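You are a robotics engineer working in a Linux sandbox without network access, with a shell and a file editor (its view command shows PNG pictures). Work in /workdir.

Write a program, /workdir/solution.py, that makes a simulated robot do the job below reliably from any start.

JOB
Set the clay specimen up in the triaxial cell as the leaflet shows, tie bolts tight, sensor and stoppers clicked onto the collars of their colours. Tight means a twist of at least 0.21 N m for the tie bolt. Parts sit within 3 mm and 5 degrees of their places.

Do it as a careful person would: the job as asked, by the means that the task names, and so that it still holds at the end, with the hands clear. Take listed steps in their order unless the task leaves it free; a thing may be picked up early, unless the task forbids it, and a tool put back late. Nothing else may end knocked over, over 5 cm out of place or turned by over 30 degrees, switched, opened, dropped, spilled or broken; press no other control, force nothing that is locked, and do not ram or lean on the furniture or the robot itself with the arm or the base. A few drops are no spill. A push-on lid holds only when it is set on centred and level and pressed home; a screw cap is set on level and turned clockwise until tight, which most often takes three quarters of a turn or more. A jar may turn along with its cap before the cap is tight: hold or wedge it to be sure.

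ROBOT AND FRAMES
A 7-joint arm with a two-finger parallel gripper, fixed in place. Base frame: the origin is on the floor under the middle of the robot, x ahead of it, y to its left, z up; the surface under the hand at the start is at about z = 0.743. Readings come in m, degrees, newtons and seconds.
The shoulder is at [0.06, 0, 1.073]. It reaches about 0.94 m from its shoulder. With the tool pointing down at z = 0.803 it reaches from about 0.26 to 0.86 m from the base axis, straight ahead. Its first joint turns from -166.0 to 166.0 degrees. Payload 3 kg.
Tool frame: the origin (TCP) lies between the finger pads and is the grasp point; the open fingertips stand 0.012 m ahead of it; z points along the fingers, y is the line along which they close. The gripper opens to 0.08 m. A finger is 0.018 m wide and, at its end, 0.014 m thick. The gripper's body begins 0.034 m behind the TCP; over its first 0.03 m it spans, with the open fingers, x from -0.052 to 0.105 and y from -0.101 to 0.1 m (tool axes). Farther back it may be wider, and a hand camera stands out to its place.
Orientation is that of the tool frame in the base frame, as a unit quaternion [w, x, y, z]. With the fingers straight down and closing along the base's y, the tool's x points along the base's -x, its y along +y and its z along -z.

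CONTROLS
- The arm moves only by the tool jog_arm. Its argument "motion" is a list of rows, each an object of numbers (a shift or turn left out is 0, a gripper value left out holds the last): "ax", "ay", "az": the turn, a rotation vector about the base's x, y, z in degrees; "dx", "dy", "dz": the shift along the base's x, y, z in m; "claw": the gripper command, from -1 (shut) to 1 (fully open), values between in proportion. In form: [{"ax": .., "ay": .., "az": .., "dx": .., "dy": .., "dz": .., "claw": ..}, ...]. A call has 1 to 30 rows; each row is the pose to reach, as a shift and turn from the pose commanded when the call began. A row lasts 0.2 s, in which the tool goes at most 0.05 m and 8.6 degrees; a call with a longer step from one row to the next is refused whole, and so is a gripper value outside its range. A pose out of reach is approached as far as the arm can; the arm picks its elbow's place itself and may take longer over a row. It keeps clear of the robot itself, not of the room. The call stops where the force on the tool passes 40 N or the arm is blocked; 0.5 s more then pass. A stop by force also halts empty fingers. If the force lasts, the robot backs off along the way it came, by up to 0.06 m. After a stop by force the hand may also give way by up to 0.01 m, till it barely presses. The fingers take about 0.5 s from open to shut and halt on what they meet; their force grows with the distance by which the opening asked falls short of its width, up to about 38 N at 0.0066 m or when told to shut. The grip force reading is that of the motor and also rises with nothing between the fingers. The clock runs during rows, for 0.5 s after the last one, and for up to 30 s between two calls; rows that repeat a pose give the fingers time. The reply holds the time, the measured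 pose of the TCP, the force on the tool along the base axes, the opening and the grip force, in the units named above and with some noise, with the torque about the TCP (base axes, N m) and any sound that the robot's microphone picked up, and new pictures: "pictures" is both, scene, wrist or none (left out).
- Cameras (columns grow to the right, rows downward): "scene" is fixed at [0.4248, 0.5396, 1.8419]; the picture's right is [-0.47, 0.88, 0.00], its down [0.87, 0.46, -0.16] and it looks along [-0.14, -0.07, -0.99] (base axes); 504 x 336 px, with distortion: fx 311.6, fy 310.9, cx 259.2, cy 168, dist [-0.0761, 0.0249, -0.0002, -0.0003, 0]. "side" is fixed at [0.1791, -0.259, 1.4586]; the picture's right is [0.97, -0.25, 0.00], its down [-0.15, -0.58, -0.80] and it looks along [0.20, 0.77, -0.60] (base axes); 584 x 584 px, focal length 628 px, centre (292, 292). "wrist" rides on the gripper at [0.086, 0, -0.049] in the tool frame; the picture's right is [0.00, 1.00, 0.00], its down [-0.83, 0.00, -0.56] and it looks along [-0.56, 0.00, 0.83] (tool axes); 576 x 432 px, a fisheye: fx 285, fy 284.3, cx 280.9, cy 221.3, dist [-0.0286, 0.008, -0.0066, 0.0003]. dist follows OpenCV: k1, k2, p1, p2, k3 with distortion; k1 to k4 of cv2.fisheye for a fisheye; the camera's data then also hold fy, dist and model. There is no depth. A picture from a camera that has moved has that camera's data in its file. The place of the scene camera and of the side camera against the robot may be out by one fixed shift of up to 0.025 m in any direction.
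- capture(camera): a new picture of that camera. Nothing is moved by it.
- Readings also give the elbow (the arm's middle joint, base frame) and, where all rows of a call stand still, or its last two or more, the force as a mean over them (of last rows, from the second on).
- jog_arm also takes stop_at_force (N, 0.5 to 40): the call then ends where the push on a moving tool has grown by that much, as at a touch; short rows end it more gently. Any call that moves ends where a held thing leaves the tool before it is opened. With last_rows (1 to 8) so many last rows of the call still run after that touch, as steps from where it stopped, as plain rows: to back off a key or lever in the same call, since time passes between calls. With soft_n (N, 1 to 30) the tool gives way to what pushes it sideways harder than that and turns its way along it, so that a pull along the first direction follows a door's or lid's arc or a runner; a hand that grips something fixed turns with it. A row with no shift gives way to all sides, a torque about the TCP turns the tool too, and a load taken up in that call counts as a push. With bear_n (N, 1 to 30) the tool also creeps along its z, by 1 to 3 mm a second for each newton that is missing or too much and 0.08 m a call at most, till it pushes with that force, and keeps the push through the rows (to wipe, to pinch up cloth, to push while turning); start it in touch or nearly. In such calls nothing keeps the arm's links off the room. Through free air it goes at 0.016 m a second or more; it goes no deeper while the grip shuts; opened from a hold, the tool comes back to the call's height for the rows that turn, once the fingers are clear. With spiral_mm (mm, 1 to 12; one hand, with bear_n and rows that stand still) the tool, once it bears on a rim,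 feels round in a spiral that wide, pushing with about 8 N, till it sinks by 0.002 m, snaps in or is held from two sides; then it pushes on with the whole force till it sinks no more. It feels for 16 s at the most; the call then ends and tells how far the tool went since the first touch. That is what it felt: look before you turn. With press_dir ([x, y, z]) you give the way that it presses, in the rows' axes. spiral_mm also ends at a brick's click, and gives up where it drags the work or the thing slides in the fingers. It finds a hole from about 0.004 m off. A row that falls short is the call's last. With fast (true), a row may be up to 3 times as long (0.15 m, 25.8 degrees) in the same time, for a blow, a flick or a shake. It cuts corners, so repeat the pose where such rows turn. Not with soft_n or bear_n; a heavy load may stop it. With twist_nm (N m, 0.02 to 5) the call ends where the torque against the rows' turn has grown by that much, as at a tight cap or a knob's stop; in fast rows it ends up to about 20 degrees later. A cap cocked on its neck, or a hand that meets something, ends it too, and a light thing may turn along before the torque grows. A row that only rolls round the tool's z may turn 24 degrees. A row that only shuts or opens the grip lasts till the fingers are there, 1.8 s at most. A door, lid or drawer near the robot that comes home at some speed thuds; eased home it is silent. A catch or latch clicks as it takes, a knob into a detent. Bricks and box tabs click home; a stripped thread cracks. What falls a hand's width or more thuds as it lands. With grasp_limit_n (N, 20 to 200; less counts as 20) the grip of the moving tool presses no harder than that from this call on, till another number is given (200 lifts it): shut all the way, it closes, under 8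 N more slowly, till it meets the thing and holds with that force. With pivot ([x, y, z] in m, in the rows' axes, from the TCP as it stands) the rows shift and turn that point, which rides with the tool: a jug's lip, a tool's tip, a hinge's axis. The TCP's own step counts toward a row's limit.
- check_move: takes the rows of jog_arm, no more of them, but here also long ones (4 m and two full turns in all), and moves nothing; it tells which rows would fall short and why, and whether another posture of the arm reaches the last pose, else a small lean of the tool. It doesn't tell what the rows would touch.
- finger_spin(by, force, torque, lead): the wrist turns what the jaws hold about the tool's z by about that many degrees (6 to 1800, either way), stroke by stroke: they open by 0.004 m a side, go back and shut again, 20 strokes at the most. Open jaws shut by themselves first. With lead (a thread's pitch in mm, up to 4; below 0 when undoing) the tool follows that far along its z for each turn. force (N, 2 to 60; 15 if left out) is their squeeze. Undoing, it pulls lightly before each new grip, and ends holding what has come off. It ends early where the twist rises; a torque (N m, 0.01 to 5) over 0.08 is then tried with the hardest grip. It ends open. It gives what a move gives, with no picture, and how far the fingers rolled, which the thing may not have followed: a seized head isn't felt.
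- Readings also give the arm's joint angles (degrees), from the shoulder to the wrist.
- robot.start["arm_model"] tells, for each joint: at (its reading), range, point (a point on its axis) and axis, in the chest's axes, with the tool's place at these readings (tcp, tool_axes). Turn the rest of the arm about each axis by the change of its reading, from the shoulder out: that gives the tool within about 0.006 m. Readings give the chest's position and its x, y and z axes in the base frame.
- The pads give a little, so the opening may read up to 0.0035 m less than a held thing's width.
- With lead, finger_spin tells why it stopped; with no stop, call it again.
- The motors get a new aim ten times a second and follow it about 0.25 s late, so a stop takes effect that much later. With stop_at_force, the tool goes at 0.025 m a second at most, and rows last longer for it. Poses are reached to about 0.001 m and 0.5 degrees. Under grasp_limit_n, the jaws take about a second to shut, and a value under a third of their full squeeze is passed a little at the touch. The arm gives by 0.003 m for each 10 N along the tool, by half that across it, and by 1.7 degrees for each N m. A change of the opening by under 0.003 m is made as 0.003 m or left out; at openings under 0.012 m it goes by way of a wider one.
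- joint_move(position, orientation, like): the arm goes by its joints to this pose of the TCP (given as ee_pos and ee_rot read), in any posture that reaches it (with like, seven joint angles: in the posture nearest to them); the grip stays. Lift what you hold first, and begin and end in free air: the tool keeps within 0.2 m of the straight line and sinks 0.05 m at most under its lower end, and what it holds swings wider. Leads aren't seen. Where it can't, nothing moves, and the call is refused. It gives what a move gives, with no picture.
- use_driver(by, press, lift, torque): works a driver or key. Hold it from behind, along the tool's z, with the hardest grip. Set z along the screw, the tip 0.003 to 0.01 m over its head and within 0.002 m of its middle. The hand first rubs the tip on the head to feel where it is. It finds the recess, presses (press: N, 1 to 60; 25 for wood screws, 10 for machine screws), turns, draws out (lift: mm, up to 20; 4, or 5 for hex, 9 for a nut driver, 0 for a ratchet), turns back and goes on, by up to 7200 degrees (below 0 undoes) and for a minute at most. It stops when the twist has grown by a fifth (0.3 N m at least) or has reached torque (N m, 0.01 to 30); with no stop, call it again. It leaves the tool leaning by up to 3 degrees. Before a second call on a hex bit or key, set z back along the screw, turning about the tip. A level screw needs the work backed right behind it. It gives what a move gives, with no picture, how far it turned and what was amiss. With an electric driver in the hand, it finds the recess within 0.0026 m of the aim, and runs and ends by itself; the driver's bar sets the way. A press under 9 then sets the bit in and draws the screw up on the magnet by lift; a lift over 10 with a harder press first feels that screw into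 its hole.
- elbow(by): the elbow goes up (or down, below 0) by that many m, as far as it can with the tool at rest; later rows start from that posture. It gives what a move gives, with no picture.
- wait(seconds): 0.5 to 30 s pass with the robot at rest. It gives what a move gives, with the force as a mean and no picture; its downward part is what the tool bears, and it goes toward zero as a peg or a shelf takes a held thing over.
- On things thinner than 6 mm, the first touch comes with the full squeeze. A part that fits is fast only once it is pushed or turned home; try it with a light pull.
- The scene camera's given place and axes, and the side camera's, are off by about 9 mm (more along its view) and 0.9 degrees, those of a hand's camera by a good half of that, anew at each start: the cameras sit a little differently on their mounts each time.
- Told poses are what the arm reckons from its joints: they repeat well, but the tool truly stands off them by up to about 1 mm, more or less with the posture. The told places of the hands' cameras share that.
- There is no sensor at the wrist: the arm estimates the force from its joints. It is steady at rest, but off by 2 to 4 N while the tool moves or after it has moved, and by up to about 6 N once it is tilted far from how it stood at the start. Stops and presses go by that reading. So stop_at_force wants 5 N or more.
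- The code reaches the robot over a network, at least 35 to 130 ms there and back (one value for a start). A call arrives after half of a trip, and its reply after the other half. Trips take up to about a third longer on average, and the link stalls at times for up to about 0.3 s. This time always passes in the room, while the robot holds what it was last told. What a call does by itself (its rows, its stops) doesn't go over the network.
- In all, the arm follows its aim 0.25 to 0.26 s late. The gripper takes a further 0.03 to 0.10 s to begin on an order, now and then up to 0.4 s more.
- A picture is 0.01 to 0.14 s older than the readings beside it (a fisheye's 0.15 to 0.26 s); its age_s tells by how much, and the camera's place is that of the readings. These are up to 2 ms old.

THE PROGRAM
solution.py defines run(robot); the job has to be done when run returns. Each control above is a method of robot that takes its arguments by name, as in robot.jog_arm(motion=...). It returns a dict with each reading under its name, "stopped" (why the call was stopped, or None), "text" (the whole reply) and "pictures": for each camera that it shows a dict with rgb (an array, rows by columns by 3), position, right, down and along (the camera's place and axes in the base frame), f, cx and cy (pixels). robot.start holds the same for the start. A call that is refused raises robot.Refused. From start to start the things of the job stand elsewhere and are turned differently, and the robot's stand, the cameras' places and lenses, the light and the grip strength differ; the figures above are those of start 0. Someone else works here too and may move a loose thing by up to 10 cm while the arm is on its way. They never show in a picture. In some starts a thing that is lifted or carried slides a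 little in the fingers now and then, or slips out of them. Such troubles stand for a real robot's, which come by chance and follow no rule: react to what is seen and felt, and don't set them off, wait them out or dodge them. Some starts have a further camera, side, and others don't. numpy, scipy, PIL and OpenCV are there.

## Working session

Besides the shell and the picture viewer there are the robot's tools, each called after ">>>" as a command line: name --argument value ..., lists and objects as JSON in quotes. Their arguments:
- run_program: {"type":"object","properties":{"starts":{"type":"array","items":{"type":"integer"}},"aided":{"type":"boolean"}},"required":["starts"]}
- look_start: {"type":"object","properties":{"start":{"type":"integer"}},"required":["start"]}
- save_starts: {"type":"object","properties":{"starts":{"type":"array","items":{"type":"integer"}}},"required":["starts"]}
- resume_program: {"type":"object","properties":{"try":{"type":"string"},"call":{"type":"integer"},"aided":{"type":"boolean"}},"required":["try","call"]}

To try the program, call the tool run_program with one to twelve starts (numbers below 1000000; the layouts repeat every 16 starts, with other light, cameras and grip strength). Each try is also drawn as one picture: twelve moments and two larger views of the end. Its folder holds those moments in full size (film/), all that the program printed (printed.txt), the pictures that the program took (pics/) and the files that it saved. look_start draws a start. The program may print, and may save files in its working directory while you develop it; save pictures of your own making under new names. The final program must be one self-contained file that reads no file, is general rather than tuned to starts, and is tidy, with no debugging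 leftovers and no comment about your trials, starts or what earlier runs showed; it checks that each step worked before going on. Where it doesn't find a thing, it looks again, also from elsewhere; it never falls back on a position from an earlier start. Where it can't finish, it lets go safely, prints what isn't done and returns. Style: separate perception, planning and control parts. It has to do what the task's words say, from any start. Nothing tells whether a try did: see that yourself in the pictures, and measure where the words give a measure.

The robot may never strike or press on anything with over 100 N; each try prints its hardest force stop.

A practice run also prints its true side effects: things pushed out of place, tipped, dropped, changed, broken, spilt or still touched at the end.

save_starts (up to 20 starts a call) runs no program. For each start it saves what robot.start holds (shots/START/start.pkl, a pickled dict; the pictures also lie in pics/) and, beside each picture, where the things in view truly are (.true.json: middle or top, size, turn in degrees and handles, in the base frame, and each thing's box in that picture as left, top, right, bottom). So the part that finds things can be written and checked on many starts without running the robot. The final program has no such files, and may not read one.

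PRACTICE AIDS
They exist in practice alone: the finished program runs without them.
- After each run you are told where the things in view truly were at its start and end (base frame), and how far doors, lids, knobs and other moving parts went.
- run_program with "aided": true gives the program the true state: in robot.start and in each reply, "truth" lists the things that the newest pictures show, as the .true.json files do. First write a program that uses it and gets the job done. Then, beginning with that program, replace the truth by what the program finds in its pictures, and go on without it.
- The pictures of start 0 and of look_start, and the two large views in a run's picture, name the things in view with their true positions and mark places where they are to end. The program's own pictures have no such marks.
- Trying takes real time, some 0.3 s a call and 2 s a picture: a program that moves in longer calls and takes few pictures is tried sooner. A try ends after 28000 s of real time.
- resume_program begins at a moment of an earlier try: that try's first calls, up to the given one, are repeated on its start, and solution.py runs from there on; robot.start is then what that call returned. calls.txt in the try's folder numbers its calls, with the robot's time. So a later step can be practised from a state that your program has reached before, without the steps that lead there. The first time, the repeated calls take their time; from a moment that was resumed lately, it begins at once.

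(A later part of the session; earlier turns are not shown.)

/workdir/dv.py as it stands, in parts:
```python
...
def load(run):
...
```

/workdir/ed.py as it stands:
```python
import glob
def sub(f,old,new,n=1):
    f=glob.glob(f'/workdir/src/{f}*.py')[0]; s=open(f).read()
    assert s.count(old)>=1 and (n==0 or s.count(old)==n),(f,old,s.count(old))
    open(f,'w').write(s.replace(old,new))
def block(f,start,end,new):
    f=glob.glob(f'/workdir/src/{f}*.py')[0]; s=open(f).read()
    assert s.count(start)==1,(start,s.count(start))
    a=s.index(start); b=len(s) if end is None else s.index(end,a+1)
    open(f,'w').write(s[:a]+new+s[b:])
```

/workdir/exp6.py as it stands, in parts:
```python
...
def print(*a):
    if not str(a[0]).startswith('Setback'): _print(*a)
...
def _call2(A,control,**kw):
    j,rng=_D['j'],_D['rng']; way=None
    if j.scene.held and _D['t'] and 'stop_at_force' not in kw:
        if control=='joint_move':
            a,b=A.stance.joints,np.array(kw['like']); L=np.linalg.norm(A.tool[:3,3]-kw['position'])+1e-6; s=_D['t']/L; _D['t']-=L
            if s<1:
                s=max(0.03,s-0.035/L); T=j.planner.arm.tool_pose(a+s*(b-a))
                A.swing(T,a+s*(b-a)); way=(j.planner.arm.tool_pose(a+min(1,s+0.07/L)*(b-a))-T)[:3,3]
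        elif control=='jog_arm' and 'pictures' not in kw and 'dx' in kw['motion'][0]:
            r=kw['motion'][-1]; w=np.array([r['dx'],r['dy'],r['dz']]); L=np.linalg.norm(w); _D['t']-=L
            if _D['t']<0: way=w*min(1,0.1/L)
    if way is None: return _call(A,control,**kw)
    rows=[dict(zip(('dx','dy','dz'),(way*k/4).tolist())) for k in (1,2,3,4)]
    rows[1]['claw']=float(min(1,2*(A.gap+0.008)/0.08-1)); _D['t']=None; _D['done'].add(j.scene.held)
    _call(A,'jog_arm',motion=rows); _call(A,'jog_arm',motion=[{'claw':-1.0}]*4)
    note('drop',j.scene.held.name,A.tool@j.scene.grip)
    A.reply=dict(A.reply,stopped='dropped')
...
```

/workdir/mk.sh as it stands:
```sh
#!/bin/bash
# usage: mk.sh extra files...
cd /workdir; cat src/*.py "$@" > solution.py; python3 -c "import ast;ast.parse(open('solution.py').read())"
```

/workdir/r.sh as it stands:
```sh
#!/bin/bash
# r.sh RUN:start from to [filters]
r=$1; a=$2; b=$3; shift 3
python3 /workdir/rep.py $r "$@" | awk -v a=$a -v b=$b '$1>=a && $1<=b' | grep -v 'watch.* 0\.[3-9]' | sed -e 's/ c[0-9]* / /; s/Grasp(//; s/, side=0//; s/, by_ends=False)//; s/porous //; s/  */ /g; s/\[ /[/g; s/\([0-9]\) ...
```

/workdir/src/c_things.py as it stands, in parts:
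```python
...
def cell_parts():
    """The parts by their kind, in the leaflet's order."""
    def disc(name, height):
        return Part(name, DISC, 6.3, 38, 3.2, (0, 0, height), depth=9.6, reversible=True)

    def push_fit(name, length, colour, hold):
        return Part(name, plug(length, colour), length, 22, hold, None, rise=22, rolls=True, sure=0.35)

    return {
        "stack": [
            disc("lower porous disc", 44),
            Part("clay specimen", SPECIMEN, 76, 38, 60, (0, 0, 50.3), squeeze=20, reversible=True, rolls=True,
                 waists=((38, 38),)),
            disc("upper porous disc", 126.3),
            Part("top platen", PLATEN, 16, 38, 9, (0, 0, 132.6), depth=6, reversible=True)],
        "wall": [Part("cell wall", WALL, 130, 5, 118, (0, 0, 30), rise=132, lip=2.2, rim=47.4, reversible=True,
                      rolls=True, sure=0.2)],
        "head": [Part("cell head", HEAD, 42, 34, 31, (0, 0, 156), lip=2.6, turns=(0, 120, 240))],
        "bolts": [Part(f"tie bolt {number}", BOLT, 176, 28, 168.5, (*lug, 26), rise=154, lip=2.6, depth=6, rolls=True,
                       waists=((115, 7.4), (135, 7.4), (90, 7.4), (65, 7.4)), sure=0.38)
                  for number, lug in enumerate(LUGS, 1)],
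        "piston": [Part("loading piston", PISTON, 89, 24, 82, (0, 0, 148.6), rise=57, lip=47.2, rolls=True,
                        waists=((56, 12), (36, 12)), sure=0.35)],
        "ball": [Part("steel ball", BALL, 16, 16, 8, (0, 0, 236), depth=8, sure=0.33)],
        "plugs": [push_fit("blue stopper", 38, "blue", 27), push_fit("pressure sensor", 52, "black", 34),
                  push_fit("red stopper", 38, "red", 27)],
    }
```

>>> run_program --starts '[51,52,53,54,55,56,57,59]' --aided true

```text
start 51: the program ran to its end; ended at 192 s after 82 calls; force stops 0; side effects: tx disc0 is still touched; picture: runs/026_start51/film.png
truly, at the start (base frame, m): porous disc middle [0.565, 0.464, 0.771], turned 40.0 degrees; clay specimen middle [0.274, 0.433, 0.783], turned 114.0 degrees; porous disc middle [0.613, 0.407, 0.771], turned 40.0 degrees; top platen middle [0.203, 0.649, 0.753], turned -148.0 degrees; cell wall middle [0.265, 0.731, 0.81], turned -135.0 degrees; cell head middle [0.114, 0.84, 0.766], turned -143.0 degrees; loading piston middle [0.428, 0.413, 0.79], turned 75.0 degrees; steel ball middle [0.658, 0.353, 0.778], turned 40.0 degrees; tie bolt middle [0.631, 0.487, 0.844], turned 40.0 degrees; tie bolt middle [0.67, 0.441, 0.844], turned 40.0 degrees; tie bolt middle [0.708, 0.395, 0.844], turned 40.0 degrees; blue stopper middle [0.455, 0.342, 0.756], turned 55.0 degrees; pressure sensor middle [0.362, 0.311, 0.756], turned 167.0 degrees; red stopper middle [0.481, 0.204, 0.756], turned 83.0 degrees; cell base middle [0.362, 0.569, 0.768], turned -47.0 degrees
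truly, at the end (base frame, m): porous disc middle [0.548, 0.449, 0.83], turned 40.0 degrees; clay specimen middle [0.274, 0.433, 0.783], turned 114.0 degrees; porous disc middle [0.613, 0.407, 0.771], turned 40.0 degrees; top platen middle [0.203, 0.649, 0.753], turned -148.0 degrees; cell wall middle [0.265, 0.731, 0.81], turned -135.0 degrees; cell head middle [0.114, 0.84, 0.766], turned -143.0 degrees; loading piston middle [0.428, 0.413, 0.79], turned 75.0 degrees; steel ball middle [0.658, 0.353, 0.778], turned 40.0 degrees; tie bolt middle [0.631, 0.487, 0.844], turned 40.0 degrees; tie bolt middle [0.67, 0.441, 0.844], turned 40.0 degrees; tie bolt middle [0.708, 0.395, 0.844], turned 40.0 degrees; blue stopper middle [0.455, 0.342, 0.756], turned 55.0 degrees; pressure sensor middle [0.362, 0.311, 0.756], turned 167.0 degrees; red stopper middle [0.481, 0.204, 0.756], turned 83.0 degrees; parts holder middle [0.641, 0.417, 0.768], turned -50.0 degrees; cell base middle [0.362, 0.569, 0.768], turned -47.0 degrees
CRASH RecursionError('maximum recursion depth exceeded') _wrapreduction_any_all
real 350 cpu 79

start 52: the program ran to its end; ended at 202 s after 78 calls; force stops 0; side effects: tx disc0 is still touched; picture: runs/026_start52/film.png
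truly, at the start (base frame, m): porous disc middle [0.591, 0.495, 0.765], turned 46.0 degrees; clay specimen middle [0.194, 0.739, 0.777], turned 139.0 degrees; porous disc middle [0.645, 0.443, 0.765], turned 46.0 degrees; top platen middle [0.379, 0.42, 0.747], turned 32.0 degrees; cell wall middle [0.311, 0.786, 0.804], turned 59.0 degrees; cell head middle [0.027, 0.827, 0.76], turned 133.0 degrees; loading piston middle [0.473, 0.471, 0.784], turned -1.0 degrees; steel ball middle [0.696, 0.395, 0.772], turned 46.0 degrees; tie bolt middle [0.654, 0.525, 0.838], turned 46.0 degrees; tie bolt middle [0.698, 0.483, 0.838], turned 46.0 degrees; tie bolt middle [0.741, 0.442, 0.838], turned 46.0 degrees; blue stopper middle [0.476, 0.539, 0.75], turned 114.0 degrees; pressure sensor middle [0.462, 0.33, 0.75], turned 118.0 degrees; red stopper middle [0.326, 0.503, 0.75], turned 0.0 degrees; cell base middle [0.396, 0.642, 0.762], turned -45.0 degrees
truly, at the end (base frame, m): porous disc middle [0.584, 0.489, 0.81], turned 46.0 degrees; clay specimen middle [0.194, 0.739, 0.777], turned 139.0 degrees; porous disc middle [0.645, 0.443, 0.765], turned 46.0 degrees; top platen middle [0.379, 0.42, 0.747], turned 32.0 degrees; cell wall middle [0.311, 0.786, 0.804], turned 59.0 degrees; cell head middle [0.027, 0.827, 0.76], turned 133.0 degrees; loading piston middle [0.473, 0.471, 0.784], turned -1.0 degrees; steel ball middle [0.696, 0.395, 0.772], turned 46.0 degrees; tie bolt middle [0.654, 0.525, 0.838], turned 46.0 degrees; tie bolt middle [0.698, 0.483, 0.838], turned 46.0 degrees; tie bolt middle [0.741, 0.442, 0.838], turned 46.0 degrees; blue stopper middle [0.476, 0.539, 0.75], turned 114.0 degrees; pressure sensor middle [0.462, 0.33, 0.75], turned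 118.0 degrees; red stopper middle [0.326, 0.503, 0.75], turned 0.0 degrees; parts holder middle [0.672, 0.456, 0.762], turned -44.0 degrees; cell base middle [0.396, 0.642, 0.762], turned -45.0 degrees
CRASH RecursionError('maximum recursion depth exceeded') _wrapreduction_any_all
real 364 cpu 86

start 53: the program ran to its end; ended at 224 s after 86 calls; force stops 0; side effects: tx disc0 is still touched; picture: runs/026_start53/film.png
truly, at the start (base frame, m): porous disc middle [0.45, 0.587, 0.763], turned 60.0 degrees; clay specimen middle [-0.118, 0.62, 0.775], turned -64.0 degrees; porous disc middle [0.515, 0.55, 0.763], turned 60.0 degrees; top platen middle [0.007, 0.563, 0.745], turned 133.0 degrees; cell wall middle [0.117, 0.748, 0.802], turned 145.0 degrees; cell head middle [-0.046, 0.772, 0.758], turned -50.0 degrees; loading piston middle [0.253, 0.366, 0.782], turned 62.0 degrees; steel ball middle [0.576, 0.515, 0.77], turned 60.0 degrees; tie bolt middle [0.504, 0.631, 0.836], turned 60.0 degrees; tie bolt middle [0.556, 0.601, 0.836], turned 60.0 degrees; tie bolt middle [0.608, 0.572, 0.836], turned 60.0 degrees; blue stopper middle [0.47, 0.344, 0.748], turned 55.0 degrees; pressure sensor middle [0.182, 0.475, 0.748], turned -158.0 degrees; red stopper middle [0.405, 0.484, 0.748], turned -100.0 degrees
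truly, at the end (base frame, m): porous disc middle [0.448, 0.585, 0.808], turned 60.0 degrees; clay specimen middle [-0.118, 0.62, 0.775], turned -64.0 degrees; porous disc middle [0.515, 0.55, 0.763], turned 60.0 degrees; top platen middle [0.007, 0.563, 0.745], turned 133.0 degrees; cell wall middle [0.117, 0.748, 0.802], turned 145.0 degrees; cell head middle [-0.046, 0.772, 0.758], turned -50.0 degrees; loading piston middle [0.253, 0.366, 0.782], turned 62.0 degrees; steel ball middle [0.576, 0.515, 0.77], turned 60.0 degrees; tie bolt middle [0.504, 0.631, 0.836], turned 60.0 degrees; tie bolt middle [0.556, 0.601, 0.836], turned 60.0 degrees; tie bolt middle [0.608, 0.572, 0.836], turned 60.0 degrees; blue stopper middle [0.47, 0.344, 0.748], turned 55.0 degrees; pressure sensor middle [0.182, 0.475, 0.748], turned -158.0 degrees; red stopper middle [0.405, 0.484, 0.748], turned -100.0 degrees; parts holder middle [0.537, 0.569, 0.76], turned -30.0 degrees; cell base middle [0.222, 0.626, 0.76], turned -32.0 degrees
CRASH RecursionError('maximum recursion depth exceeded') _wrapreduction_any_all
real 505 cpu 191

start 54: the program ran to its end; ended at 196 s after 80 calls; force stops 0; side effects: tx blue is still touched; picture: runs/026_start54/film.png
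truly, at the start (base frame, m): porous disc middle [0.506, -0.443, 0.774], turned -33.0 degrees; clay specimen middle [0.412, -0.317, 0.787], turned 30.0 degrees; porous disc middle [0.465, -0.506, 0.774], turned -33.0 degrees; top platen middle [0.743, 0.106, 0.757], turned -164.0 degrees; cell wall middle [0.925, 0.02, 0.814], turned 49.0 degrees; cell head middle [0.72, -0.064, 0.77], turned -92.0 degrees; loading piston middle [0.38, -0.382, 0.793], turned -47.0 degrees; steel ball middle [0.426, -0.565, 0.781], turned -33.0 degrees; tie bolt middle [0.546, -0.5, 0.847], turned -33.0 degrees; tie bolt middle [0.513, -0.55, 0.847], turned -33.0 degrees; tie bolt middle [0.481, -0.6, 0.847], turned -33.0 degrees; blue stopper middle [0.576, -0.351, 0.76], turned -49.0 degrees; pressure sensor middle [0.438, -0.196, 0.76], turned 24.0 degrees; red stopper middle [0.49, -0.132, 0.76], turned 19.0 degrees
truly, at the end (base frame, m): porous disc middle [0.506, -0.443, 0.774], turned -33.0 degrees; clay specimen middle [0.412, -0.317, 0.787], turned 30.0 degrees; porous disc middle [0.465, -0.506, 0.774], turned -33.0 degrees; top platen middle [0.743, 0.106, 0.757], turned -164.0 degrees; cell wall middle [0.925, 0.02, 0.814], turned 49.0 degrees; cell head middle [0.72, -0.064, 0.77], turned -92.0 degrees; loading piston middle [0.38, -0.382, 0.793], turned -47.0 degrees; steel ball middle [0.426, -0.565, 0.781], turned -33.0 degrees; tie bolt middle [0.546, -0.5, 0.847], turned -33.0 degrees; tie bolt middle [0.513, -0.55, 0.847], turned -33.0 degrees; tie bolt middle [0.481, -0.6, 0.847], turned -33.0 degrees; blue stopper middle [0.576, -0.351, 0.795], turned 0.0 degrees; pressure sensor middle [0.438, -0.196, 0.76], turned 24.0 degrees; red stopper middle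 [0.49, -0.132, 0.76], turned 19.0 degrees; cell base middle [0.621, -0.238, 0.772], turned -122.0 degrees; parts holder middle [0.483, -0.53, 0.771], turned -123.0 degrees
CRASH RecursionError('maximum recursion depth exceeded') pose
real 383 cpu 94

start 55: the program ran to its end; ended at 173 s after 74 calls; force stops 0; side effects: tx disc0 is still touched; picture: runs/026_start55/film.png
truly, at the start (base frame, m): porous disc middle [0.567, 0.302, 0.759], turned 37.0 degrees; clay specimen middle [0.208, 0.571, 0.772], turned 5.0 degrees; porous disc middle [0.613, 0.243, 0.759], turned 37.0 degrees; top platen middle [0.437, 0.287, 0.742], turned 47.0 degrees; cell wall middle [0.395, 0.682, 0.799], turned 123.0 degrees; cell head middle [0.238, 0.749, 0.755], turned 39.0 degrees; loading piston middle [0.806, 0.312, 0.778], turned 73.0 degrees; steel ball middle [0.655, 0.187, 0.766], turned 37.0 degrees; tie bolt middle [0.634, 0.322, 0.832], turned 37.0 degrees; tie bolt middle [0.671, 0.274, 0.832], turned 37.0 degrees; tie bolt middle [0.707, 0.227, 0.832], turned 37.0 degrees; blue stopper middle [0.295, 0.372, 0.745], turned 13.0 degrees; pressure sensor middle [0.474, 0.112, 0.745], turned -175.0 degrees; red stopper middle [0.444, 0.181, 0.745], turned -34.0 degrees; cell base middle [0.429, 0.483, 0.757], turned -57.0 degrees; parts holder middle [0.641, 0.252, 0.756], turned -53.0 degrees
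truly, at the end (base frame, m): porous disc middle [0.513, 0.269, 0.805], turned 38.0 degrees; clay specimen middle [0.208, 0.571, 0.772], turned 5.0 degrees; porous disc middle [0.613, 0.243, 0.759], turned 37.0 degrees; top platen middle [0.437, 0.287, 0.742], turned 47.0 degrees; cell wall middle [0.395, 0.682, 0.799], turned 123.0 degrees; cell head middle [0.238, 0.749, 0.755], turned 39.0 degrees; loading piston middle [0.806, 0.312, 0.778], turned 73.0 degrees; steel ball middle [0.655, 0.187, 0.766], turned 37.0 degrees; tie bolt middle [0.634, 0.322, 0.832], turned 37.0 degrees; tie bolt middle [0.671, 0.274, 0.832], turned 37.0 degrees; tie bolt middle [0.707, 0.227, 0.832], turned 37.0 degrees; blue stopper middle [0.295, 0.372, 0.745], turned 13.0 degrees; pressure sensor middle [0.474, 0.112, 0.745], turned -175.0 degrees; red stopper middle [0.444, 0.181, 0.745], turned -34.0 degrees; parts holder middle [0.641, 0.252, 0.756], turned -53.0 degrees; cell base middle [0.429, 0.483, 0.757], turned -57.0 degrees
CRASH RecursionError('maximum recursion depth exceeded') _wrapreduction_any_all
real 356 cpu 81

start 56: the program ran to its end; ended at 179 s after 71 calls; force stops 0; side effects: tx disc0 is still touched; picture: runs/026_start56/film.png
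truly, at the start (base frame, m): porous disc middle [0.58, 0.484, 0.762], turned 43.0 degrees; clay specimen middle [0.155, 0.564, 0.775], turned -145.0 degrees; porous disc middle [0.631, 0.428, 0.762], turned 43.0 degrees; top platen middle [0.109, 0.62, 0.745], turned 157.0 degrees; cell wall middle [0.233, 0.684, 0.802], turned -78.0 degrees; cell head middle [0.105, 0.83, 0.758], turned 17.0 degrees; loading piston middle [0.26, 0.467, 0.781], turned 43.0 degrees; steel ball middle [0.678, 0.377, 0.769], turned 43.0 degrees; tie bolt middle [0.645, 0.509, 0.835], turned 43.0 degrees; tie bolt middle [0.686, 0.465, 0.835], turned 43.0 degrees; tie bolt middle [0.726, 0.421, 0.835], turned 43.0 degrees; blue stopper middle [0.478, 0.238, 0.748], turned -6.0 degrees; pressure sensor middle [0.392, 0.294, 0.748], turned -169.0 degrees; red stopper middle [0.377, 0.418, 0.748], turned 95.0 degrees
truly, at the end (base frame, m): porous disc middle [0.534, 0.442, 0.808], turned 42.0 degrees; clay specimen middle [0.155, 0.564, 0.775], turned -145.0 degrees; porous disc middle [0.631, 0.428, 0.762], turned 43.0 degrees; top platen middle [0.109, 0.62, 0.745], turned 157.0 degrees; cell wall middle [0.233, 0.684, 0.802], turned -78.0 degrees; cell head middle [0.105, 0.83, 0.758], turned 17.0 degrees; loading piston middle [0.26, 0.467, 0.781], turned 43.0 degrees; steel ball middle [0.678, 0.377, 0.769], turned 43.0 degrees; tie bolt middle [0.645, 0.509, 0.835], turned 43.0 degrees; tie bolt middle [0.686, 0.465, 0.835], turned 43.0 degrees; tie bolt middle [0.726, 0.421, 0.835], turned 43.0 degrees; blue stopper middle [0.478, 0.238, 0.748], turned -6.0 degrees; pressure sensor middle [0.392, 0.294, 0.748], turned -169.0 degrees; red stopper middle [0.377, 0.418,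 0.748], turned 95.0 degrees; parts holder middle [0.658, 0.44, 0.759], turned -47.0 degrees; cell base middle [0.356, 0.571, 0.76], turned -50.0 degrees
CRASH RecursionError('maximum recursion depth exceeded') _wrapreduction_any_all
real 361 cpu 84

start 57: the program ran to its end; ended at 232 s after 95 calls; force stops 0; side effects: tx disc0 is still touched; picture: runs/026_start57/film.png
truly, at the start (base frame, m): porous disc middle [0.625, 0.519, 0.775], turned 20.0 degrees; clay specimen middle [0.322, 0.778, 0.788], turned -51.0 degrees; porous disc middle [0.651, 0.449, 0.775], turned 20.0 degrees; top platen middle [0.106, 0.636, 0.758], turned 151.0 degrees; cell wall middle [0.246, 0.691, 0.815], turned 43.0 degrees; cell head middle [0.153, 0.834, 0.771], turned -13.0 degrees; loading piston middle [0.545, 0.592, 0.794], turned 21.0 degrees; steel ball middle [0.676, 0.383, 0.782], turned 20.0 degrees; tie bolt middle [0.695, 0.518, 0.848], turned 20.0 degrees; tie bolt middle [0.716, 0.462, 0.848], turned 20.0 degrees; tie bolt middle [0.737, 0.406, 0.848], turned 20.0 degrees; blue stopper middle [0.443, 0.34, 0.761], turned -146.0 degrees; pressure sensor middle [0.614, 0.277, 0.761], turned -97.0 degrees; red stopper middle [0.214, 0.513, 0.761], turned 66.0 degrees
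truly, at the end (base frame, m): porous disc middle [0.561, 0.46, 0.86], turned 20.0 degrees; clay specimen middle [0.322, 0.778, 0.788], turned -51.0 degrees; porous disc middle [0.651, 0.449, 0.775], turned 20.0 degrees; top platen middle [0.106, 0.636, 0.758], turned 151.0 degrees; cell wall middle [0.246, 0.691, 0.815], turned 43.0 degrees; cell head middle [0.153, 0.834, 0.771], turned -13.0 degrees; loading piston middle [0.545, 0.592, 0.794], turned 21.0 degrees; steel ball middle [0.676, 0.383, 0.782], turned 20.0 degrees; tie bolt middle [0.695, 0.518, 0.848], turned 20.0 degrees; tie bolt middle [0.716, 0.462, 0.848], turned 20.0 degrees; tie bolt middle [0.737, 0.406, 0.848], turned 20.0 degrees; blue stopper middle [0.443, 0.34, 0.761], turned -146.0 degrees; pressure sensor middle [0.614, 0.277, 0.761], turned -97.0 degrees; red stopper middle [0.214, 0.513, 0.761], turned 66.0 degrees; parts holder middle [0.681, 0.449, 0.772], turned -70.0 degrees; cell base middle [0.386, 0.602, 0.773], turned -45.0 degrees
CRASH RecursionError('maximum recursion depth exceeded') _wrapreduction_any_all
real 378 cpu 87

start 59: the program ran to its end; ended at 179 s after 79 calls; force stops 0; side effects: tx disc0 is still touched; picture: runs/026_start59/film.png
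truly, at the start (base frame, m): porous disc middle [0.591, 0.361, 0.755], turned 28.0 degrees; clay specimen middle [0.242, 0.497, 0.768], turned 13.0 degrees; porous disc middle [0.626, 0.295, 0.755], turned 28.0 degrees; top platen middle [0.264, 0.623, 0.738], turned -159.0 degrees; cell wall middle [0.381, 0.687, 0.795], turned 26.0 degrees; cell head middle [0.22, 0.798, 0.751], turned -81.0 degrees; loading piston middle [0.455, 0.358, 0.775], turned -88.0 degrees; steel ball middle [0.659, 0.234, 0.762], turned 28.0 degrees; tie bolt middle [0.66, 0.37, 0.828], turned 28.0 degrees; tie bolt middle [0.688, 0.317, 0.828], turned 28.0 degrees; tie bolt middle [0.716, 0.265, 0.828], turned 28.0 degrees; blue stopper middle [0.401, 0.34, 0.741], turned 24.0 degrees; pressure sensor middle [0.535, 0.203, 0.741], turned 113.0 degrees; red stopper middle [0.533, 0.105, 0.741], turned 29.0 degrees; cell base middle [0.433, 0.504, 0.753], turned -60.0 degrees; leaflet middle [0.576, 0.724, 0.863], turned -58.0 degrees
truly, at the end (base frame, m): porous disc middle [0.583, 0.356, 0.8], turned 28.0 degrees; clay specimen middle [0.242, 0.497, 0.768], turned 13.0 degrees; porous disc middle [0.626, 0.295, 0.755], turned 28.0 degrees; top platen middle [0.264, 0.623, 0.738], turned -159.0 degrees; cell wall middle [0.381, 0.687, 0.795], turned 26.0 degrees; cell head middle [0.22, 0.798, 0.751], turned -81.0 degrees; loading piston middle [0.455, 0.358, 0.775], turned -88.0 degrees; steel ball middle [0.659, 0.234, 0.762], turned 28.0 degrees; tie bolt middle [0.66, 0.37, 0.828], turned 28.0 degrees; tie bolt middle [0.688, 0.317, 0.828], turned 28.0 degrees; tie bolt middle [0.716, 0.265, 0.828], turned 28.0 degrees; blue stopper middle [0.401, 0.34, 0.741], turned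 24.0 degrees; pressure sensor middle [0.535, 0.203, 0.741], turned 113.0 degrees; red stopper middle [0.533, 0.105, 0.741], turned 29.0 degrees; parts holder middle [0.655, 0.3, 0.753], turned -62.0 degrees; cell base middle [0.433, 0.504, 0.753], turned -60.0 degrees
CRASH RecursionError('maximum recursion depth exceeded') _wrapreduction_any_all
real 341 cpu 79
```

```bash
cd /workdir && sed -i "s/                s=max(0.03,s-0.035\/L);/                _D['t']=None; s=max(0.03,s-0.035\/L);/" exp6.py && ./mk.sh rec.py exp6.py; ./r.sh 26:53 0 90 search,tumbled,setback | grep -v STOP | cut -c1-150; ./r.sh 26:57 0 95 search,tumbled,setback | grep -v STOP | cut -c1-150
```

```text
(no output)
```

```bash
cd /workdir && cat r.sh; ./r.sh 26:53 0 90 'search|tumbled|setback' | grep -v STOP | cut -c1-150; ./r.sh 26:57 0 95 'search|tumbled|setback' | grep -v STOP | cut -c1-150
```

```text
#!/bin/bash
# r.sh RUN:start from to [filters]
r=$1; a=$2; b=$3; shift 3
python3 /workdir/rep.py $r "$@" | awk -v a=$a -v b=$b '$1>=a && $1<=b' | grep -v 'watch.* 0\.[3-9]' | sed -e 's/ c[0-9]* / /; s/Grasp(//; s/, side=0//; s/, by_ends=False)//; s/porous //; s/  */ /g; s/\[ /[/g; s/\([0-9]\)\.\([] ]\)/\1\2/g' | cut -c1-${W:-160}
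```

```bash
cd /workdir && ./r.sh 26:53 0 90 search tumbled setback | grep -v STOP | cut -c1-150; echo; ./r.sh 26:57 0 95 search tumbled setback | grep -v STOP | cut -c1-150
```

```text
29 t83 search cell head err [-1.1 -0.4 -0.2] tilt 0.0/0 yaw -0.3 0.878 None
29 t83 search clay specimen err [-0 -0.1 -0.2] tilt 0.0/0 0.905 None
38 t104 search top platen err [-0.4 -0.7 -0.2] tilt 0.0/0 0.889 None
46 t121 search loading piston err [-0.7 0.1 -0.7] tilt 0.0/0 0.724 None
54 t138 tumbled blue stopper [0.66] 682
54 t138 search blue stopper err [-0.4 -0.2 -0.3] tilt 90.0/90 0.664 None
54 t138 tumbled pressure sensor [0.68, 0.55] 1919
54 t138 search pressure sensor err [-0.5 -0.7 -0.3] tilt 90.0/90 0.691 None
54 t138 tumbled red stopper [0.58] 682
54 t138 search red stopper err [-0.6 -0.1 -0.3] tilt 90.0/90 0.602 None
62 t162 search cell wall err [128.1 -110.2 -4.7] tilt 90.0/0 0.197 None
62 t162 search cell wall err [-0.4 -0.6 -0.2] tilt 0.0/0 0.388 None

29 t84 search cell head err [-0.7 0.2 0.1] tilt 0.0/0 yaw 0.4 0.881 None
37 t106 search clay specimen err [-0.6 0.2 0.1] tilt 0.0/0 0.917 None
37 t106 search top platen err [-0 0.4 0.1] tilt 0.0/0 0.928 None
46 t124 tumbled loading piston [0.17] 3056
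46 t124 search loading piston err [-0.3 -0.4 0.6] tilt 0.0/0 0.7 None
55 t148 tumbled blue stopper [0.69] 682
55 t148 search blue stopper err [-0.6 -0.3 0 ] tilt 90.0/90 0.681 None
63 t165 search pressure sensor err [-0 0.4 0 ] tilt 90.0/90 0.715 None
71 t182 tumbled red stopper [0.61] 682
71 t182 search red stopper err [-0.1 -0.4 0 ] tilt 90.0/90 0.607 None
71 t182 search cell wall err [-0.1 0.2 0.1] tilt 0.0/0 0.555 None
```

```bash
cd /workdir && for s in 51 52 53 54 55 56 57 59; do ./r.sh 26:$s 0 90 likeliest search | grep wall | cut -c1-100; done; sed -n 1,245p src/e_fit.py
```

```text
22 t40 likeliest cell wall err [0.8 -0.6 -0.1] tilt 0.0/0 0.382
58 t144 likeliest cell wall err [0.4 -0.5 -0.1] tilt 0.0/0 0.374
58 t144 search cell wall err [0.4 -0.5 -0.1] tilt 0.0/0 0.374 None
20 t39 likeliest cell wall err [0.8 -2.2 -1.6] tilt 0.0/0 0.351
54 t145 likeliest cell wall err [-0.3 -1.5 -1.6] tilt 0.0/0 0.389
54 t145 search cell wall err [-0.3 -1.5 -1.6] tilt 0.0/0 0.389 None
20 t35 likeliest cell wall err [105.1 -97 -4.7] tilt 90.0/0 0.388
62 t162 likeliest cell wall err [128.1 -110.2 -4.7] tilt 90.0/0 0.197
62 t162 search cell wall err [128.1 -110.2 -4.7] tilt 90.0/0 0.197 None
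62 t162 likeliest cell wall err [-0.5 -0.6 -0.2] tilt 0.0/0 0.36
62 t162 likeliest cell wall err [-0.4 -0.6 -0.2] tilt 0.0/0 0.388
62 t162 search cell wall err [-0.4 -0.6 -0.2] tilt 0.0/0 0.388 None
20 t34 likeliest cell wall err [0.2 -0.6 -0.6] tilt 0.0/0 0.495
55 t140 likeliest cell wall err [0.2 -0.3 -0.6] tilt 0.0/0 0.513
55 t140 search cell wall err [0.2 -0.3 -0.6] tilt 0.0/0 0.513 None
18 t31 likeliest cell wall err [-0 -0.4 -0.7] tilt 0.0/0 0.39
48 t120 likeliest cell wall err [0.1 -0.2 -0.7] tilt 0.0/0 0.53
48 t120 search cell wall err [0.1 -0.2 -0.7] tilt 0.0/0 0.53 None
20 t36 likeliest cell wall err [-0.7 -0.9 -0.6] tilt 0.0/0 0.439
47 t128 likeliest cell wall err [-1 -0.5 -0.6] tilt 0.0/0 0.408
47 t128 search cell wall err [-1 -0.5 -0.6] tilt 0.0/0 0.408 None
20 t36 likeliest cell wall err [-0.5 0.2 0.1] tilt 0.0/0 0.534
71 t182 likeliest cell wall err [-0.1 0.2 0.1] tilt 0.0/0 0.555
71 t182 search cell wall err [-0.1 0.2 0.1] tilt 0.0/0 0.555 None
20 t32 likeliest cell wall err [0.7 -0.1 -0.4] tilt 0.0/0 0.345
55 t133 likeliest cell wall err [0.4 -0 -0.4] tilt 0.0/0 0.404
55 t133 search cell wall err [0.4 -0 -0.4] tilt 0.0/0 0.404 None
FIXED = 1e-4
ON_BENCH = (20, 20, FIXED, FIXED, FIXED, 10)  # slack of a fit: shifts in mm, then turns
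LEANING = (5, 5, FIXED, 2, 2, FIXED)
ANY_WAY = (5, 5, 5, 3, 3, 10)
TUMBLED = (10, 10, 10, 15, 15, 15)
NO_MATCH = (0.0, None)  # as (score, pose)


def fit(shape, T, views, slack=ON_BENCH, reaches=(3, 2, 1.5, 1, 1), hidden_by=(), axes=None):
    """The pose near T at which the outline lies on the pictures' edges.

    The slack is given along the axes of the pose `axes`, and the shape turns about its origin.
    """
    axes = pose(T[:3, 3]) if axes is None else axes
    local = inverse(axes) @ T
    values = np.zeros(6)
    for reach in reaches:
        matches = [EdgeMatch(view, shape, axes @ nudged(local, values), reach, hidden_by) for view in views]

        def errors(trial):
            moved = axes @ nudged(local, trial)
            return np.concatenate([match.errors(moved) for match in matches])

        weights = np.concatenate([match.weights for match in matches])
        values = robust_solve(errors, values, weights, slack, reach)
    return axes @ nudged(local, values)


def colour_scores(shape, T, shifts, view):
    """How well the shape's colours show, for each shift of it."""
    scores = [sample(view.colours[solid.colour], view.project(apply(T, solid.core()) + shifts[:, None])).mean(1)
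              for solid in shape.solids if solid.colour]
    return np.mean(scores, axis=0) if scores else np.ones(len(shifts))


def edge_support(shape, T, shifts, view, hidden_by, spacing):
    """How long a stretch of the outline has edges under it, for each shift, and how long a stretch is in view."""
    points, tangents = shape.outline(apply(inverse(T), view.eye), spacing)
    points, tangents = apply(T, points), tangents @ T[:3, :3].T
    seen = view.shows(points, hidden_by)
    if seen.sum() <= 0.25 * len(seen) and seen.sum() * spacing < 80 * view.pixel_size(T[:3, 3]):
        return np.zeros(len(shifts)), 0.0
    points, tangents = points[seen], tangents[seen]
    weights = 1 - (unit(points - view.eye) * tangents).sum(1) ** 2  # foreshortened edges count less
    found = sample(view.edges, view.project(points + shifts[:, None]))
    return np.tensordot(found, weights[:, None] * doubled(view.normals(points, tangents)[1])), weights.sum()


def match_scores(shape, T, shifts, views, hidden_by=(), spacing=4.0):
    """How well the pictures bear out the shape at T (0 to 1), for each shift of it."""
    edge, colour, total = np.zeros(len(shifts)), np.zeros(len(shifts)), 1e-9
    for view in views:
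        found, shown = edge_support(shape, T, shifts, view, hidden_by, spacing * view.pixel_size(T[:3, 3]))
        if shown:
            edge, colour, total = edge + found, colour + shown * colour_scores(shape, T, shifts, view), total + shown
    return edge / total * (0.3 + 0.7 * ramp(colour / total, 0.05, 0.5))


def match_score(shape, T, views, hidden_by=()):
    return float(match_scores(shape, T, np.zeros((1, 3)), views, hidden_by, spacing=2.5)[0])


def steps_about_zero(reach, step):
    return np.arange(-round(reach / step), round(reach / step) + 1) * step


def square_of_shifts(reach, step):
    return grid(steps_about_zero(reach, step), steps_about_zero(reach, step), [0.0])


def best_of(results):
    return max(results, key=lambda result: result[0], default=NO_MATCH)


def best_match(shape, poses, shifts, views, hidden_by=()):
    """The best of the poses under all the shifts, as (score, pose)."""
    results = []
    for T in poses:
        scores = match_scores(shape, T, shifts, views, hidden_by)
        results.append((float(scores.max()), shifted(T, shifts[scores.argmax()])))
    return best_of(results)


def find_base(view, bench):
    """The cell base in one picture: a blue ring round a steel middle, as (score, pose)."""
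    places = grid(np.arange(-1.0, 1.0, 0.006), np.arange(-1.0, 1.0, 0.006), [bench + 30 * MM])
    places = places[(np.linalg.norm(places[:, :2], axis=1) < 1.0) & view.shows(places)]
    spokes = np.array([direction(angle) for angle in range(0, 360, 30)])
    ring, middle = (sample(view.colours["blue"], view.project(places[:, None] + radius * spokes)).mean(1)
                    for radius in (50 * MM, 30 * MM))
    merit, results = ring - middle, []
    for _ in range(3):
        centre = places[merit.argmax()]
        merit[np.linalg.norm(places - centre, axis=1) < 0.05] = -1
        poses = [pose(centre - 30 * MM * UP, turn(z=yaw)) for yaw in range(0, 360, 3)]
        _, T = best_match(BASE, poses, square_of_shifts(0.009, 0.003), [view])
        T = fit(BASE, T, [view], slack=(20, 20, 5, FIXED, FIXED, 10))
        results.append((match_score(BASE, T, [view]), T))
    return best_of(results)


def calibrate(views, base, correction, mount, afresh):
    """How the hand's camera truly sits, and the base's pose, from views of the base and the open fingers."""
    values = np.r_[np.zeros(6), correction[:3, 3] / MM, turn_vector(correction[:3, :3])]
    slack = (30, 30, 30, FIXED, FIXED, 10, 8, 8, 15, 1, 1, 1)

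    def adopt(trial):
        change = pose(trial[6:9] * MM, turn(*trial[9:]))
        for view in views:
            view.pose = view.told @ change
        return change, nudged(base, trial)

    def solve(on_base, on_pads, scale):
        def errors(trial):
            moved = adopt(trial)[1]
            return np.concatenate([match.errors(moved) for match in on_base]
                                  + [match.errors(match.view.told @ inverse(mount)) for match in on_pads])

        weights = np.concatenate([match.weights for match in on_base] + [0.3 * match.weights for match in on_pads])
        return robust_solve(errors, values, weights, slack, scale)

    if afresh:  # the camera may be too far out for the views to agree, so each is first matched by itself
        scores, poses = zip(*(find_moved(BASE, base, [view], 0.03, 4) for view in views))
        ties = [EdgeMatch(view, BASE, T, 2) for view, score, T in zip(views, scores, poses)
                if score > max(scores) - 0.25]
        for scale in (30, 10, 3):
            values = solve(ties, [], scale)
    for reach in (10, 8, 6) * afresh + (4, 3, 2, 1.5, 1, 1):
        T = adopt(values)[1]
        values = solve([EdgeMatch(view, BASE, T, min(reach, 3)) for view in views],
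                       [EdgeMatch(view, OPEN_PADS, view.told @ inverse(mount), reach) for view in views], reach)
    return adopt(values)


def best_views(views, point, count):
    """The views that show the point from nearest by."""
    showing = [view for view in views if view.shows(point[None])[0]]
    return sorted(showing, key=lambda view: view.pixel_size(point))[:count]


def share_shown(shape, T, view, hidden_by):
    points, _ = shape.outline(apply(inverse(T), view.eye), 3 * MM)
    return view.shows(apply(T, points), hidden_by).sum() / max(len(points), 1)


def weighed_score(shape, T, views, hidden_by):
    """The match score, lowered where the views show little of the shape."""
    evidence = sum(share_shown(shape, T, view, hidden_by) for view in views)
    return match_score(shape, T, views, hidden_by) * min(evidence / 2, 1.0)


def candidates(shape, rests, places, views, hidden_by=(), count=4, slack=ON_BENCH):
    """The likeliest poses of a shape that rests at one of the places, as (score, pose), best first.

    A rest is a pose over a place, with the shape's coloured body above that place.
    """
    coloured = [solid for solid in shape.solids if solid.colour]
    if coloured:
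        cores = [apply(rest, coloured[0].core()) for rest in rests]
        probes = np.unique(np.round([core.mean(0) + 0.7 * (core[0] - core.mean(0)) for core in cores], 2), axis=0)
        shown = [sample(view.colours[coloured[0].colour], view.project(places[:, None] + probes[:8])).mean(1)
                 for view in views]
        places = places[np.sort(shown, axis=0)[-min(2, len(views))] > 0.4]
    tiles = np.unique(np.floor(places[:, :2] / 0.06), axis=0, return_inverse=True)[1].ravel()
    rough = []
    for tile in np.unique(tiles):
        here = places[tiles == tile]
        centre = here.mean(0)
        near = best_views(views, centre + 0.03 * UP, 4)
        rough.append(best_match(shape, [shifted(rest, centre) for rest in rests], here - centre, near, hidden_by))
    results, tried = [], []
    for _, T in sorted(rough, key=lambda result: -result[0]):
        place = T[:3, 3] - next(rest for rest in rests if np.allclose(rest[:3, :3], T[:3, :3]))[:3, 3]
        if len(results) < count and all(np.linalg.norm(place - other) > 0.02 for other in tried):
            tried.append(place)
            near = best_views(views, place + 0.03 * UP, 6) or views
            _, T = best_match(shape, [shifted(rest, place) for rest in rests], square_of_shifts(0.006, 0.0015),
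                              near, hidden_by)
            T = fit(shape, T, near, slack, hidden_by=hidden_by, axes=pose(place))
            results.append((weighed_score(shape, T, near, hidden_by), T))
    return sorted(results, key=lambda result: -result[0])


def all_ways(step, most_tilt):
    """Rotations that point the z axis every way."""
    return [turn(z=yaw) @ turn(y=lean) for lean in np.linspace(0, most_tilt, int(most_tilt / step) + 1)
            for yaw in np.arange(0, 360, step / (np.sin(np.radians(lean)) + 1e-6))]


def along_edges(start, length, views):
    """The rotation whose z axis runs along the most edges on its way to a point."""
    ways = np.array(all_ways(2, 180))
    points = start - np.linspace(0.2, 1, 24)[:, None] * length * ways[:, None, :, 2]
    support = 0.0
    for view in views:
        pixels, normals = view.normals(points, ways[:, None, :, 2])
        support += np.sqrt(ramp((sample(cv2.blur(view.edges, (7, 7)), pixels) * doubled(normals)).sum(2).mean(1), 0, 1))
    return ways[support.argmax()]


def find_tumbled(shape, body, middles, views, hidden_by):
    """The likeliest poses, at any tilt, of a shape whose body has its middle at one of those, as (score, pose)."""
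    from_middle, side, results = pose(-body.middle * UP), steps_about_zero(6 * MM, 1.5 * MM), []
    ways = [pose(rotation=R) @ from_middle for R in all_ways(np.clip(np.degrees(5 * MM / body.radius), 9, 18), 90)]
    for _, T in candidates(body, ways, middles, views, count=6, slack=TUMBLED):
        middle = apply(T, body.middle * UP)
        turns = [T[:3, :3] @ turn(x=flip) @ turn(z=yaw)
                 for flip in (0, 180) for yaw in range(0, 120, 5 if shape is HEAD else 120)]
        poses = [pose(middle, R) @ from_middle for R in turns + [along_edges(middle, body.middle[2], views)]]
        _, T = best_match(shape, poses, grid(side, side, side), views, hidden_by)
        T = fit(shape, T, views, TUMBLED, (4, 3, 2, 1.5, 1, 1), hidden_by, pose(middle))
        results.append((weighed_score(shape, T, views, hidden_by), T))
    return results


def find_moved(shape, before, views, reach=0.12, angle=40):
    """A large thing that has been shifted and turned by up to so much, as (score, pose)."""
    poses = [before @ pose(rotation=turn(z=yaw)) for yaw in steps_about_zero(angle, 2)]
    _, T = best_match(shape, poses, square_of_shifts(reach, 0.003), best_views(views, before[:3, 3], 2) or views)
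    T = fit(shape, T, views, reaches=(5, 3, 2, 1.5, 1))
    return match_score(shape, T, views), T


def find_leaflet(views, base):
    """The leaflet on its stand behind the base, as (score, pose)."""
    poses = [base @ pose((0, 0.15, 0), turn(z=yaw)) for yaw in np.arange(-12, 13, 1.5)]
    _, T = best_match(LEAFLET, poses, square_of_shifts(0.25, 0.005), best_views(views, poses[0][:3, 3], 3))
    T = fit(LEAFLET, T, views, reaches=(5, 3, 2, 1.5, 1))
    return match_score(LEAFLET, T, views), T


def find_holder(places, views, hidden_by):
    """The parts holder, from the bolts that stand in it, as (score, pose)."""
    results = []
    for _, bolt in candidates(BOLT, [pose(10 * MM * UP)], places, views, hidden_by, slack=LEANING):
        foot = bolt[:3, 3]
        poses = [pose(foot, turn(z=yaw)) @ pose(-MM * np.array(place))
                 for yaw in range(0, 360, 2) for place in HOLDER_BOLTS]
        near = best_views(views, foot, 3) or views
        _, T = best_match(HOLDER, poses, square_of_shifts(0.002, 0.002), near, hidden_by)
        T = fit(HOLDER, T, views, hidden_by=hidden_by)
        results.append((match_score(HOLDER, T, near, hidden_by), T))
    return best_of(results)
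```

```bash
cd /workdir && python3 - <<'EOF'
from ed import *
sub('c_p','''lip=2.2, rim=47.4''','',0) if 0 else None
sub('c_t','''reversible=True,
                      rolls=True, sure=0.2)],''','''reversible=True,
                      sure=0.2)],''')
EOF
cat > notes.py <<'EOF'
# notes(runpattern) -> {dir: [(call, time, note)]} cached without pictures
import glob,os,pickle
def notes(pat):
    out={}
    os.makedirs('/tmp/N',exist_ok=True)
    for d in sorted(glob.glob('/workdir/runs/'+pat)):
        c='/tmp/N/'+os.path.basename(d)
        if not os.path.exists(c):
            if not os.path.exists(d+'/log.pkl'): continue
            L=[]; n=-1; t=0
            with open(d+'/log.pkl','rb') as f:
                while True:
                    try: k,kw,r=pickle.load(f)
                    except EOFError: break
                    if k=='note': L.append((n,t,r))
                    else:
                        n+=1
                        if isinstance(r,dict): t=r['time_s']
            pickle.dump(L,open(c,'wb'))
        out[os.path.basename(d)]=pickle.load(open(c,'rb'))
    return out
EOF
python3 - <<'EOF'
from notes import *
import numpy as np,collections
A=notes('02[2-6]*'); R=collections.defaultdict(list)
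for d,L in A.items():
    first=set()
    for n,t,r in L:
        if r[0]=='drop': break
        if r[0] in('likeliest','search','confirm','seat') and (r[0],r[1]) not in first:
            first.add((r[0],r[1])); R[r[1][-9:],r[0]].append(r[3][0])
for k in sorted(R): print(k,len(R[k]),np.sort(R[k])[:4].round(2),np.median(R[k]).round(2))
EOF
df -h /workdir | tail -1
```

```text
(' specimen', 'confirm') 16 [0.87 0.89 0.89 0.89] 0.94
(' specimen', 'likeliest') 38 [0.79 0.81 0.82 0.82] 0.87
(' specimen', 'search') 38 [0.86 0.86 0.87 0.87] 0.92
(' specimen', 'seat') 16 [0.82 0.84 0.84 0.85] 0.88
('cell head', 'confirm') 16 [0.02 0.85 0.87 0.89] 0.9
('cell head', 'likeliest') 38 [0.71 0.72 0.72 0.73] 0.78
('cell head', 'search') 38 [0.85 0.85 0.86 0.86] 0.88
('cell head', 'seat') 16 [0.82 0.83 0.84 0.84] 0.85
('cell wall', 'confirm') 16 [0.05 0.23 0.3  0.31] 0.36
('cell wall', 'likeliest') 38 [0.27 0.29 0.29 0.31] 0.42
('cell wall', 'search') 38 [0.17 0.2  0.32 0.33] 0.41
('cell wall', 'seat') 16 [0.29 0.3  0.33 0.33] 0.35
('d stopper', 'confirm') 13 [0.   0.01 0.66 0.67] 0.71
('d stopper', 'likeliest') 38 [0.49 0.5  0.5  0.5 ] 0.56
('d stopper', 'search') 38 [0.56 0.57 0.58 0.6 ] 0.64
('d stopper', 'seat') 12 [0.62 0.64 0.65 0.68] 0.69
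('e stopper', 'confirm') 16 [0.63 0.64 0.66 0.7 ] 0.72
('e stopper', 'likeliest') 38 [0.4  0.5  0.51 0.51] 0.56
('e stopper', 'search') 38 [0.31 0.59 0.59 0.59] 0.65
('e stopper', 'seat') 14 [0.65 0.66 0.67 0.67] 0.7
('ie bolt 1', 'confirm') 38 [0.8  0.82 0.82 0.82] 0.85
('ie bolt 1', 'seat') 16 [0.65 0.7  0.7  0.75] 0.79
('ie bolt 2', 'confirm') 38 [0.78 0.78 0.79 0.79] 0.84
('ie bolt 2', 'seat') 16 [0.75 0.77 0.77 0.78] 0.79
('ie bolt 3', 'confirm') 38 [0.77 0.78 0.8  0.8 ] 0.84
('ie bolt 3', 'search') 1 [1.06] 1.06
('ie bolt 3', 'seat') 16 [0.75 0.76 0.76 0.77] 0.78
('ng piston', 'confirm') 16 [0.52 0.53 0.61 0.66] 0.73
('ng piston', 'likeliest') 38 [0.45 0.47 0.52 0.56] 0.63
('ng piston', 'search') 38 [0.24 0.6  0.63 0.65] 0.72
('ng piston', 'seat') 16 [0.63 0.64 0.66 0.66] 0.68
('op platen', 'confirm') 16 [0.   0.77 0.86 0.86] 0.9
('op platen', 'likeliest') 38 [0.65 0.68 0.7  0.82] 0.86
('op platen', 'search') 38 [0.83 0.83 0.84 0.85] 0.9
('op platen', 'seat') 16 [0.87 0.89 0.89 0.9 ] 0.91
('re sensor', 'confirm') 14 [0.74 0.76 0.76 0.77] 0.78
('re sensor', 'likeliest') 38 [0.56 0.56 0.56 0.58] 0.63
('re sensor', 'search') 38 [0.11 0.12 0.24 0.3 ] 0.7
('re sensor', 'seat') 13 [0.58 0.59 0.59 0.6 ] 0.62
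('rous disc', 'confirm') 76 [0.89 0.89 0.89 0.9 ] 0.93
('rous disc', 'likeliest') 2 [0.88 0.88] 0.88
('rous disc', 'search') 2 [0.88 0.88] 0.88
('rous disc', 'seat') 32 [0.81 0.82 0.83 0.83] 0.87
('teel ball', 'confirm') 16 [0.58 0.67 0.67 0.69] 0.7
('teel ball', 'likeliest') 3 [0.04 0.14 0.22] 0.14
('teel ball', 'search') 3 [0.14 0.22 0.52] 0.22
('teel ball', 'seat') 16 [0.   0.   0.35 0.43] 0.49
/dev/vda        252G   11G   71G  13% /
```

```bash
cd /workdir && python3 - <<'EOF'
from notes import *
import numpy as np,collections
A=notes('02[2-6]*'); W=[]
for d,L in A.items():
    s=[]
    for n,t,r in L:
        if r[0]=='drop': break
        if r[1]=='cell wall' and r[0]=='watch': W.append(r[3][0])
        if r[1]=='cell wall' and r[0] in('search','likeliest'): s.append((r[0][0],round(r[3][0],2),r[2] is not None and round(r[2][2,2])))
    if len(s)>2: print(d,s)
print(np.sort(W)[:14].round(2),len(W))
EOF
sed -i 's/                      sure=0.2)\],/                      sure=0.23)],/' src/c_things.py; ./mk.sh rec.py exp6.py
```

```text
022_start10 [('l', 0.45, 1), ('l', 0.43, 1), ('s', 0.43, 1)]
022_start11 [('l', 0.29, 1), ('l', 0.36, 1), ('s', 0.36, 1)]
022_start12 [('l', 0.4, 1), ('l', 0.4, 1), ('s', 0.4, 1), ('l', 0.36, 1), ('s', 0.36, 1)]
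022_start13 [('l', 0.46, 1), ('l', 0.4, 1), ('s', 0.4, 1)]
022_start14 [('l', 0.47, 1), ('l', 0.54, 1), ('s', 0.54, 1)]
022_start15 [('l', 0.38, 1), ('l', 0.34, 1), ('s', 0.34, 1)]
022_start6 [('l', 0.47, 1), ('l', 0.43, 1), ('s', 0.43, 1)]
022_start8 [('l', 0.45, 1), ('l', 0.41, 1), ('s', 0.41, 1)]
023_start0 [('l', 0.4, 1), ('l', 0.33, 1), ('s', 0.33, 1)]
023_start1 [('l', 0.41, 1), ('l', 0.38, 1), ('s', 0.38, 1)]
023_start3 [('l', 0.37, 1), ('l', 0.37, 1), ('s', 0.37, 1)]
023_start5 [('l', 0.27, 1), ('l', np.float64(0.41), 1), ('s', np.float64(0.41), 1)]
024_start32 [('l', 0.46, 1), ('l', 0.42, 1), ('s', 0.42, 1)]
024_start33 [('l', 0.44, 1), ('l', 0.49, 1), ('s', 0.49, 1)]
024_start34 [('l', 0.47, 1), ('l', 0.46, 1), ('s', 0.46, 1)]
024_start35 [('l', 0.31, 1), ('l', 0.35, 1), ('s', 0.35, 1)]
024_start36 [('l', 0.34, 1), ('l', 0.34, 1), ('s', 0.34, 1)]
024_start37 [('l', 0.29, 1), ('l', np.float64(0.41), 1), ('s', np.float64(0.41), 1), ('l', 0.34, 1), ('s', 0.34, 1)]
024_start38 [('l', 0.51, 1), ('l', 0.49, 1), ('s', 0.49, 1)]
024_start39 [('l', 0.43, 1), ('l', 0.17, 0), ('s', 0.17, 0), ('l', 0.48, 1), ('l', 0.45, 1), ('s', 0.45, 1)]
025_start40 [('l', 0.43, 1), ('l', 0.42, 1), ('s', 0.42, 1)]
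025_start41 [('l', 0.43, 1), ('l', 0.39, 1), ('s', 0.39, 1)]
025_start43 [('l', 0.42, 1), ('l', 0.45, 1), ('s', 0.45, 1)]
025_start44 [('l', 0.45, 1), ('l', 0.46, 1), ('s', 0.46, 1)]
025_start45 [('l', 0.47, 1), ('l', 0.44, 1), ('s', 0.44, 1)]
025_start46 [('l', 0.4, 1), ('l', 0.43, 1), ('s', 0.43, 1)]
025_start47 [('l', 0.42, 1), ('l', 0.37, 1), ('s', 0.37, 1)]
025_start48 [('l', 0.47, 1), ('l', 0.5, 1), ('s', 0.5, 1)]
025_start49 [('l', 0.37, 1), ('l', 0.32, 1), ('s', 0.32, 1)]
025_start50 [('l', 0.48, 1), ('l', 0.49, 1), ('s', 0.49, 1)]
026_start51 [('l', 0.38, 1), ('l', 0.37, 1), ('s', 0.37, 1)]
026_start52 [('l', 0.35, 1), ('l', 0.39, 1), ('s', 0.39, 1)]
026_start53 [('l', 0.39, 0), ('l', 0.2, 0), ('s', 0.2, 0), ('l', 0.36, 1), ('l', 0.39, 1), ('s', 0.39, 1)]
026_start54 [('l', 0.5, 1), ('l', 0.51, 1), ('s', 0.51, 1)]
026_start55 [('l', 0.39, 1), ('l', 0.53, 1), ('s', 0.53, 1)]
026_start56 [('l', 0.44, 1), ('l', 0.41, 1), ('s', 0.41, 1)]
026_start57 [('l', 0.53, 1), ('l', 0.56, 1), ('s', 0.56, 1)]
026_start59 [('l', 0.34, 1), ('l', np.float64(0.4), 1), ('s', np.float64(0.4), 1)]
[-0.06  0.23  0.24  0.24  0.25  0.27  0.3   0.3   0.3   0.31  0.31  0.31
  0.31  0.32] 136
```

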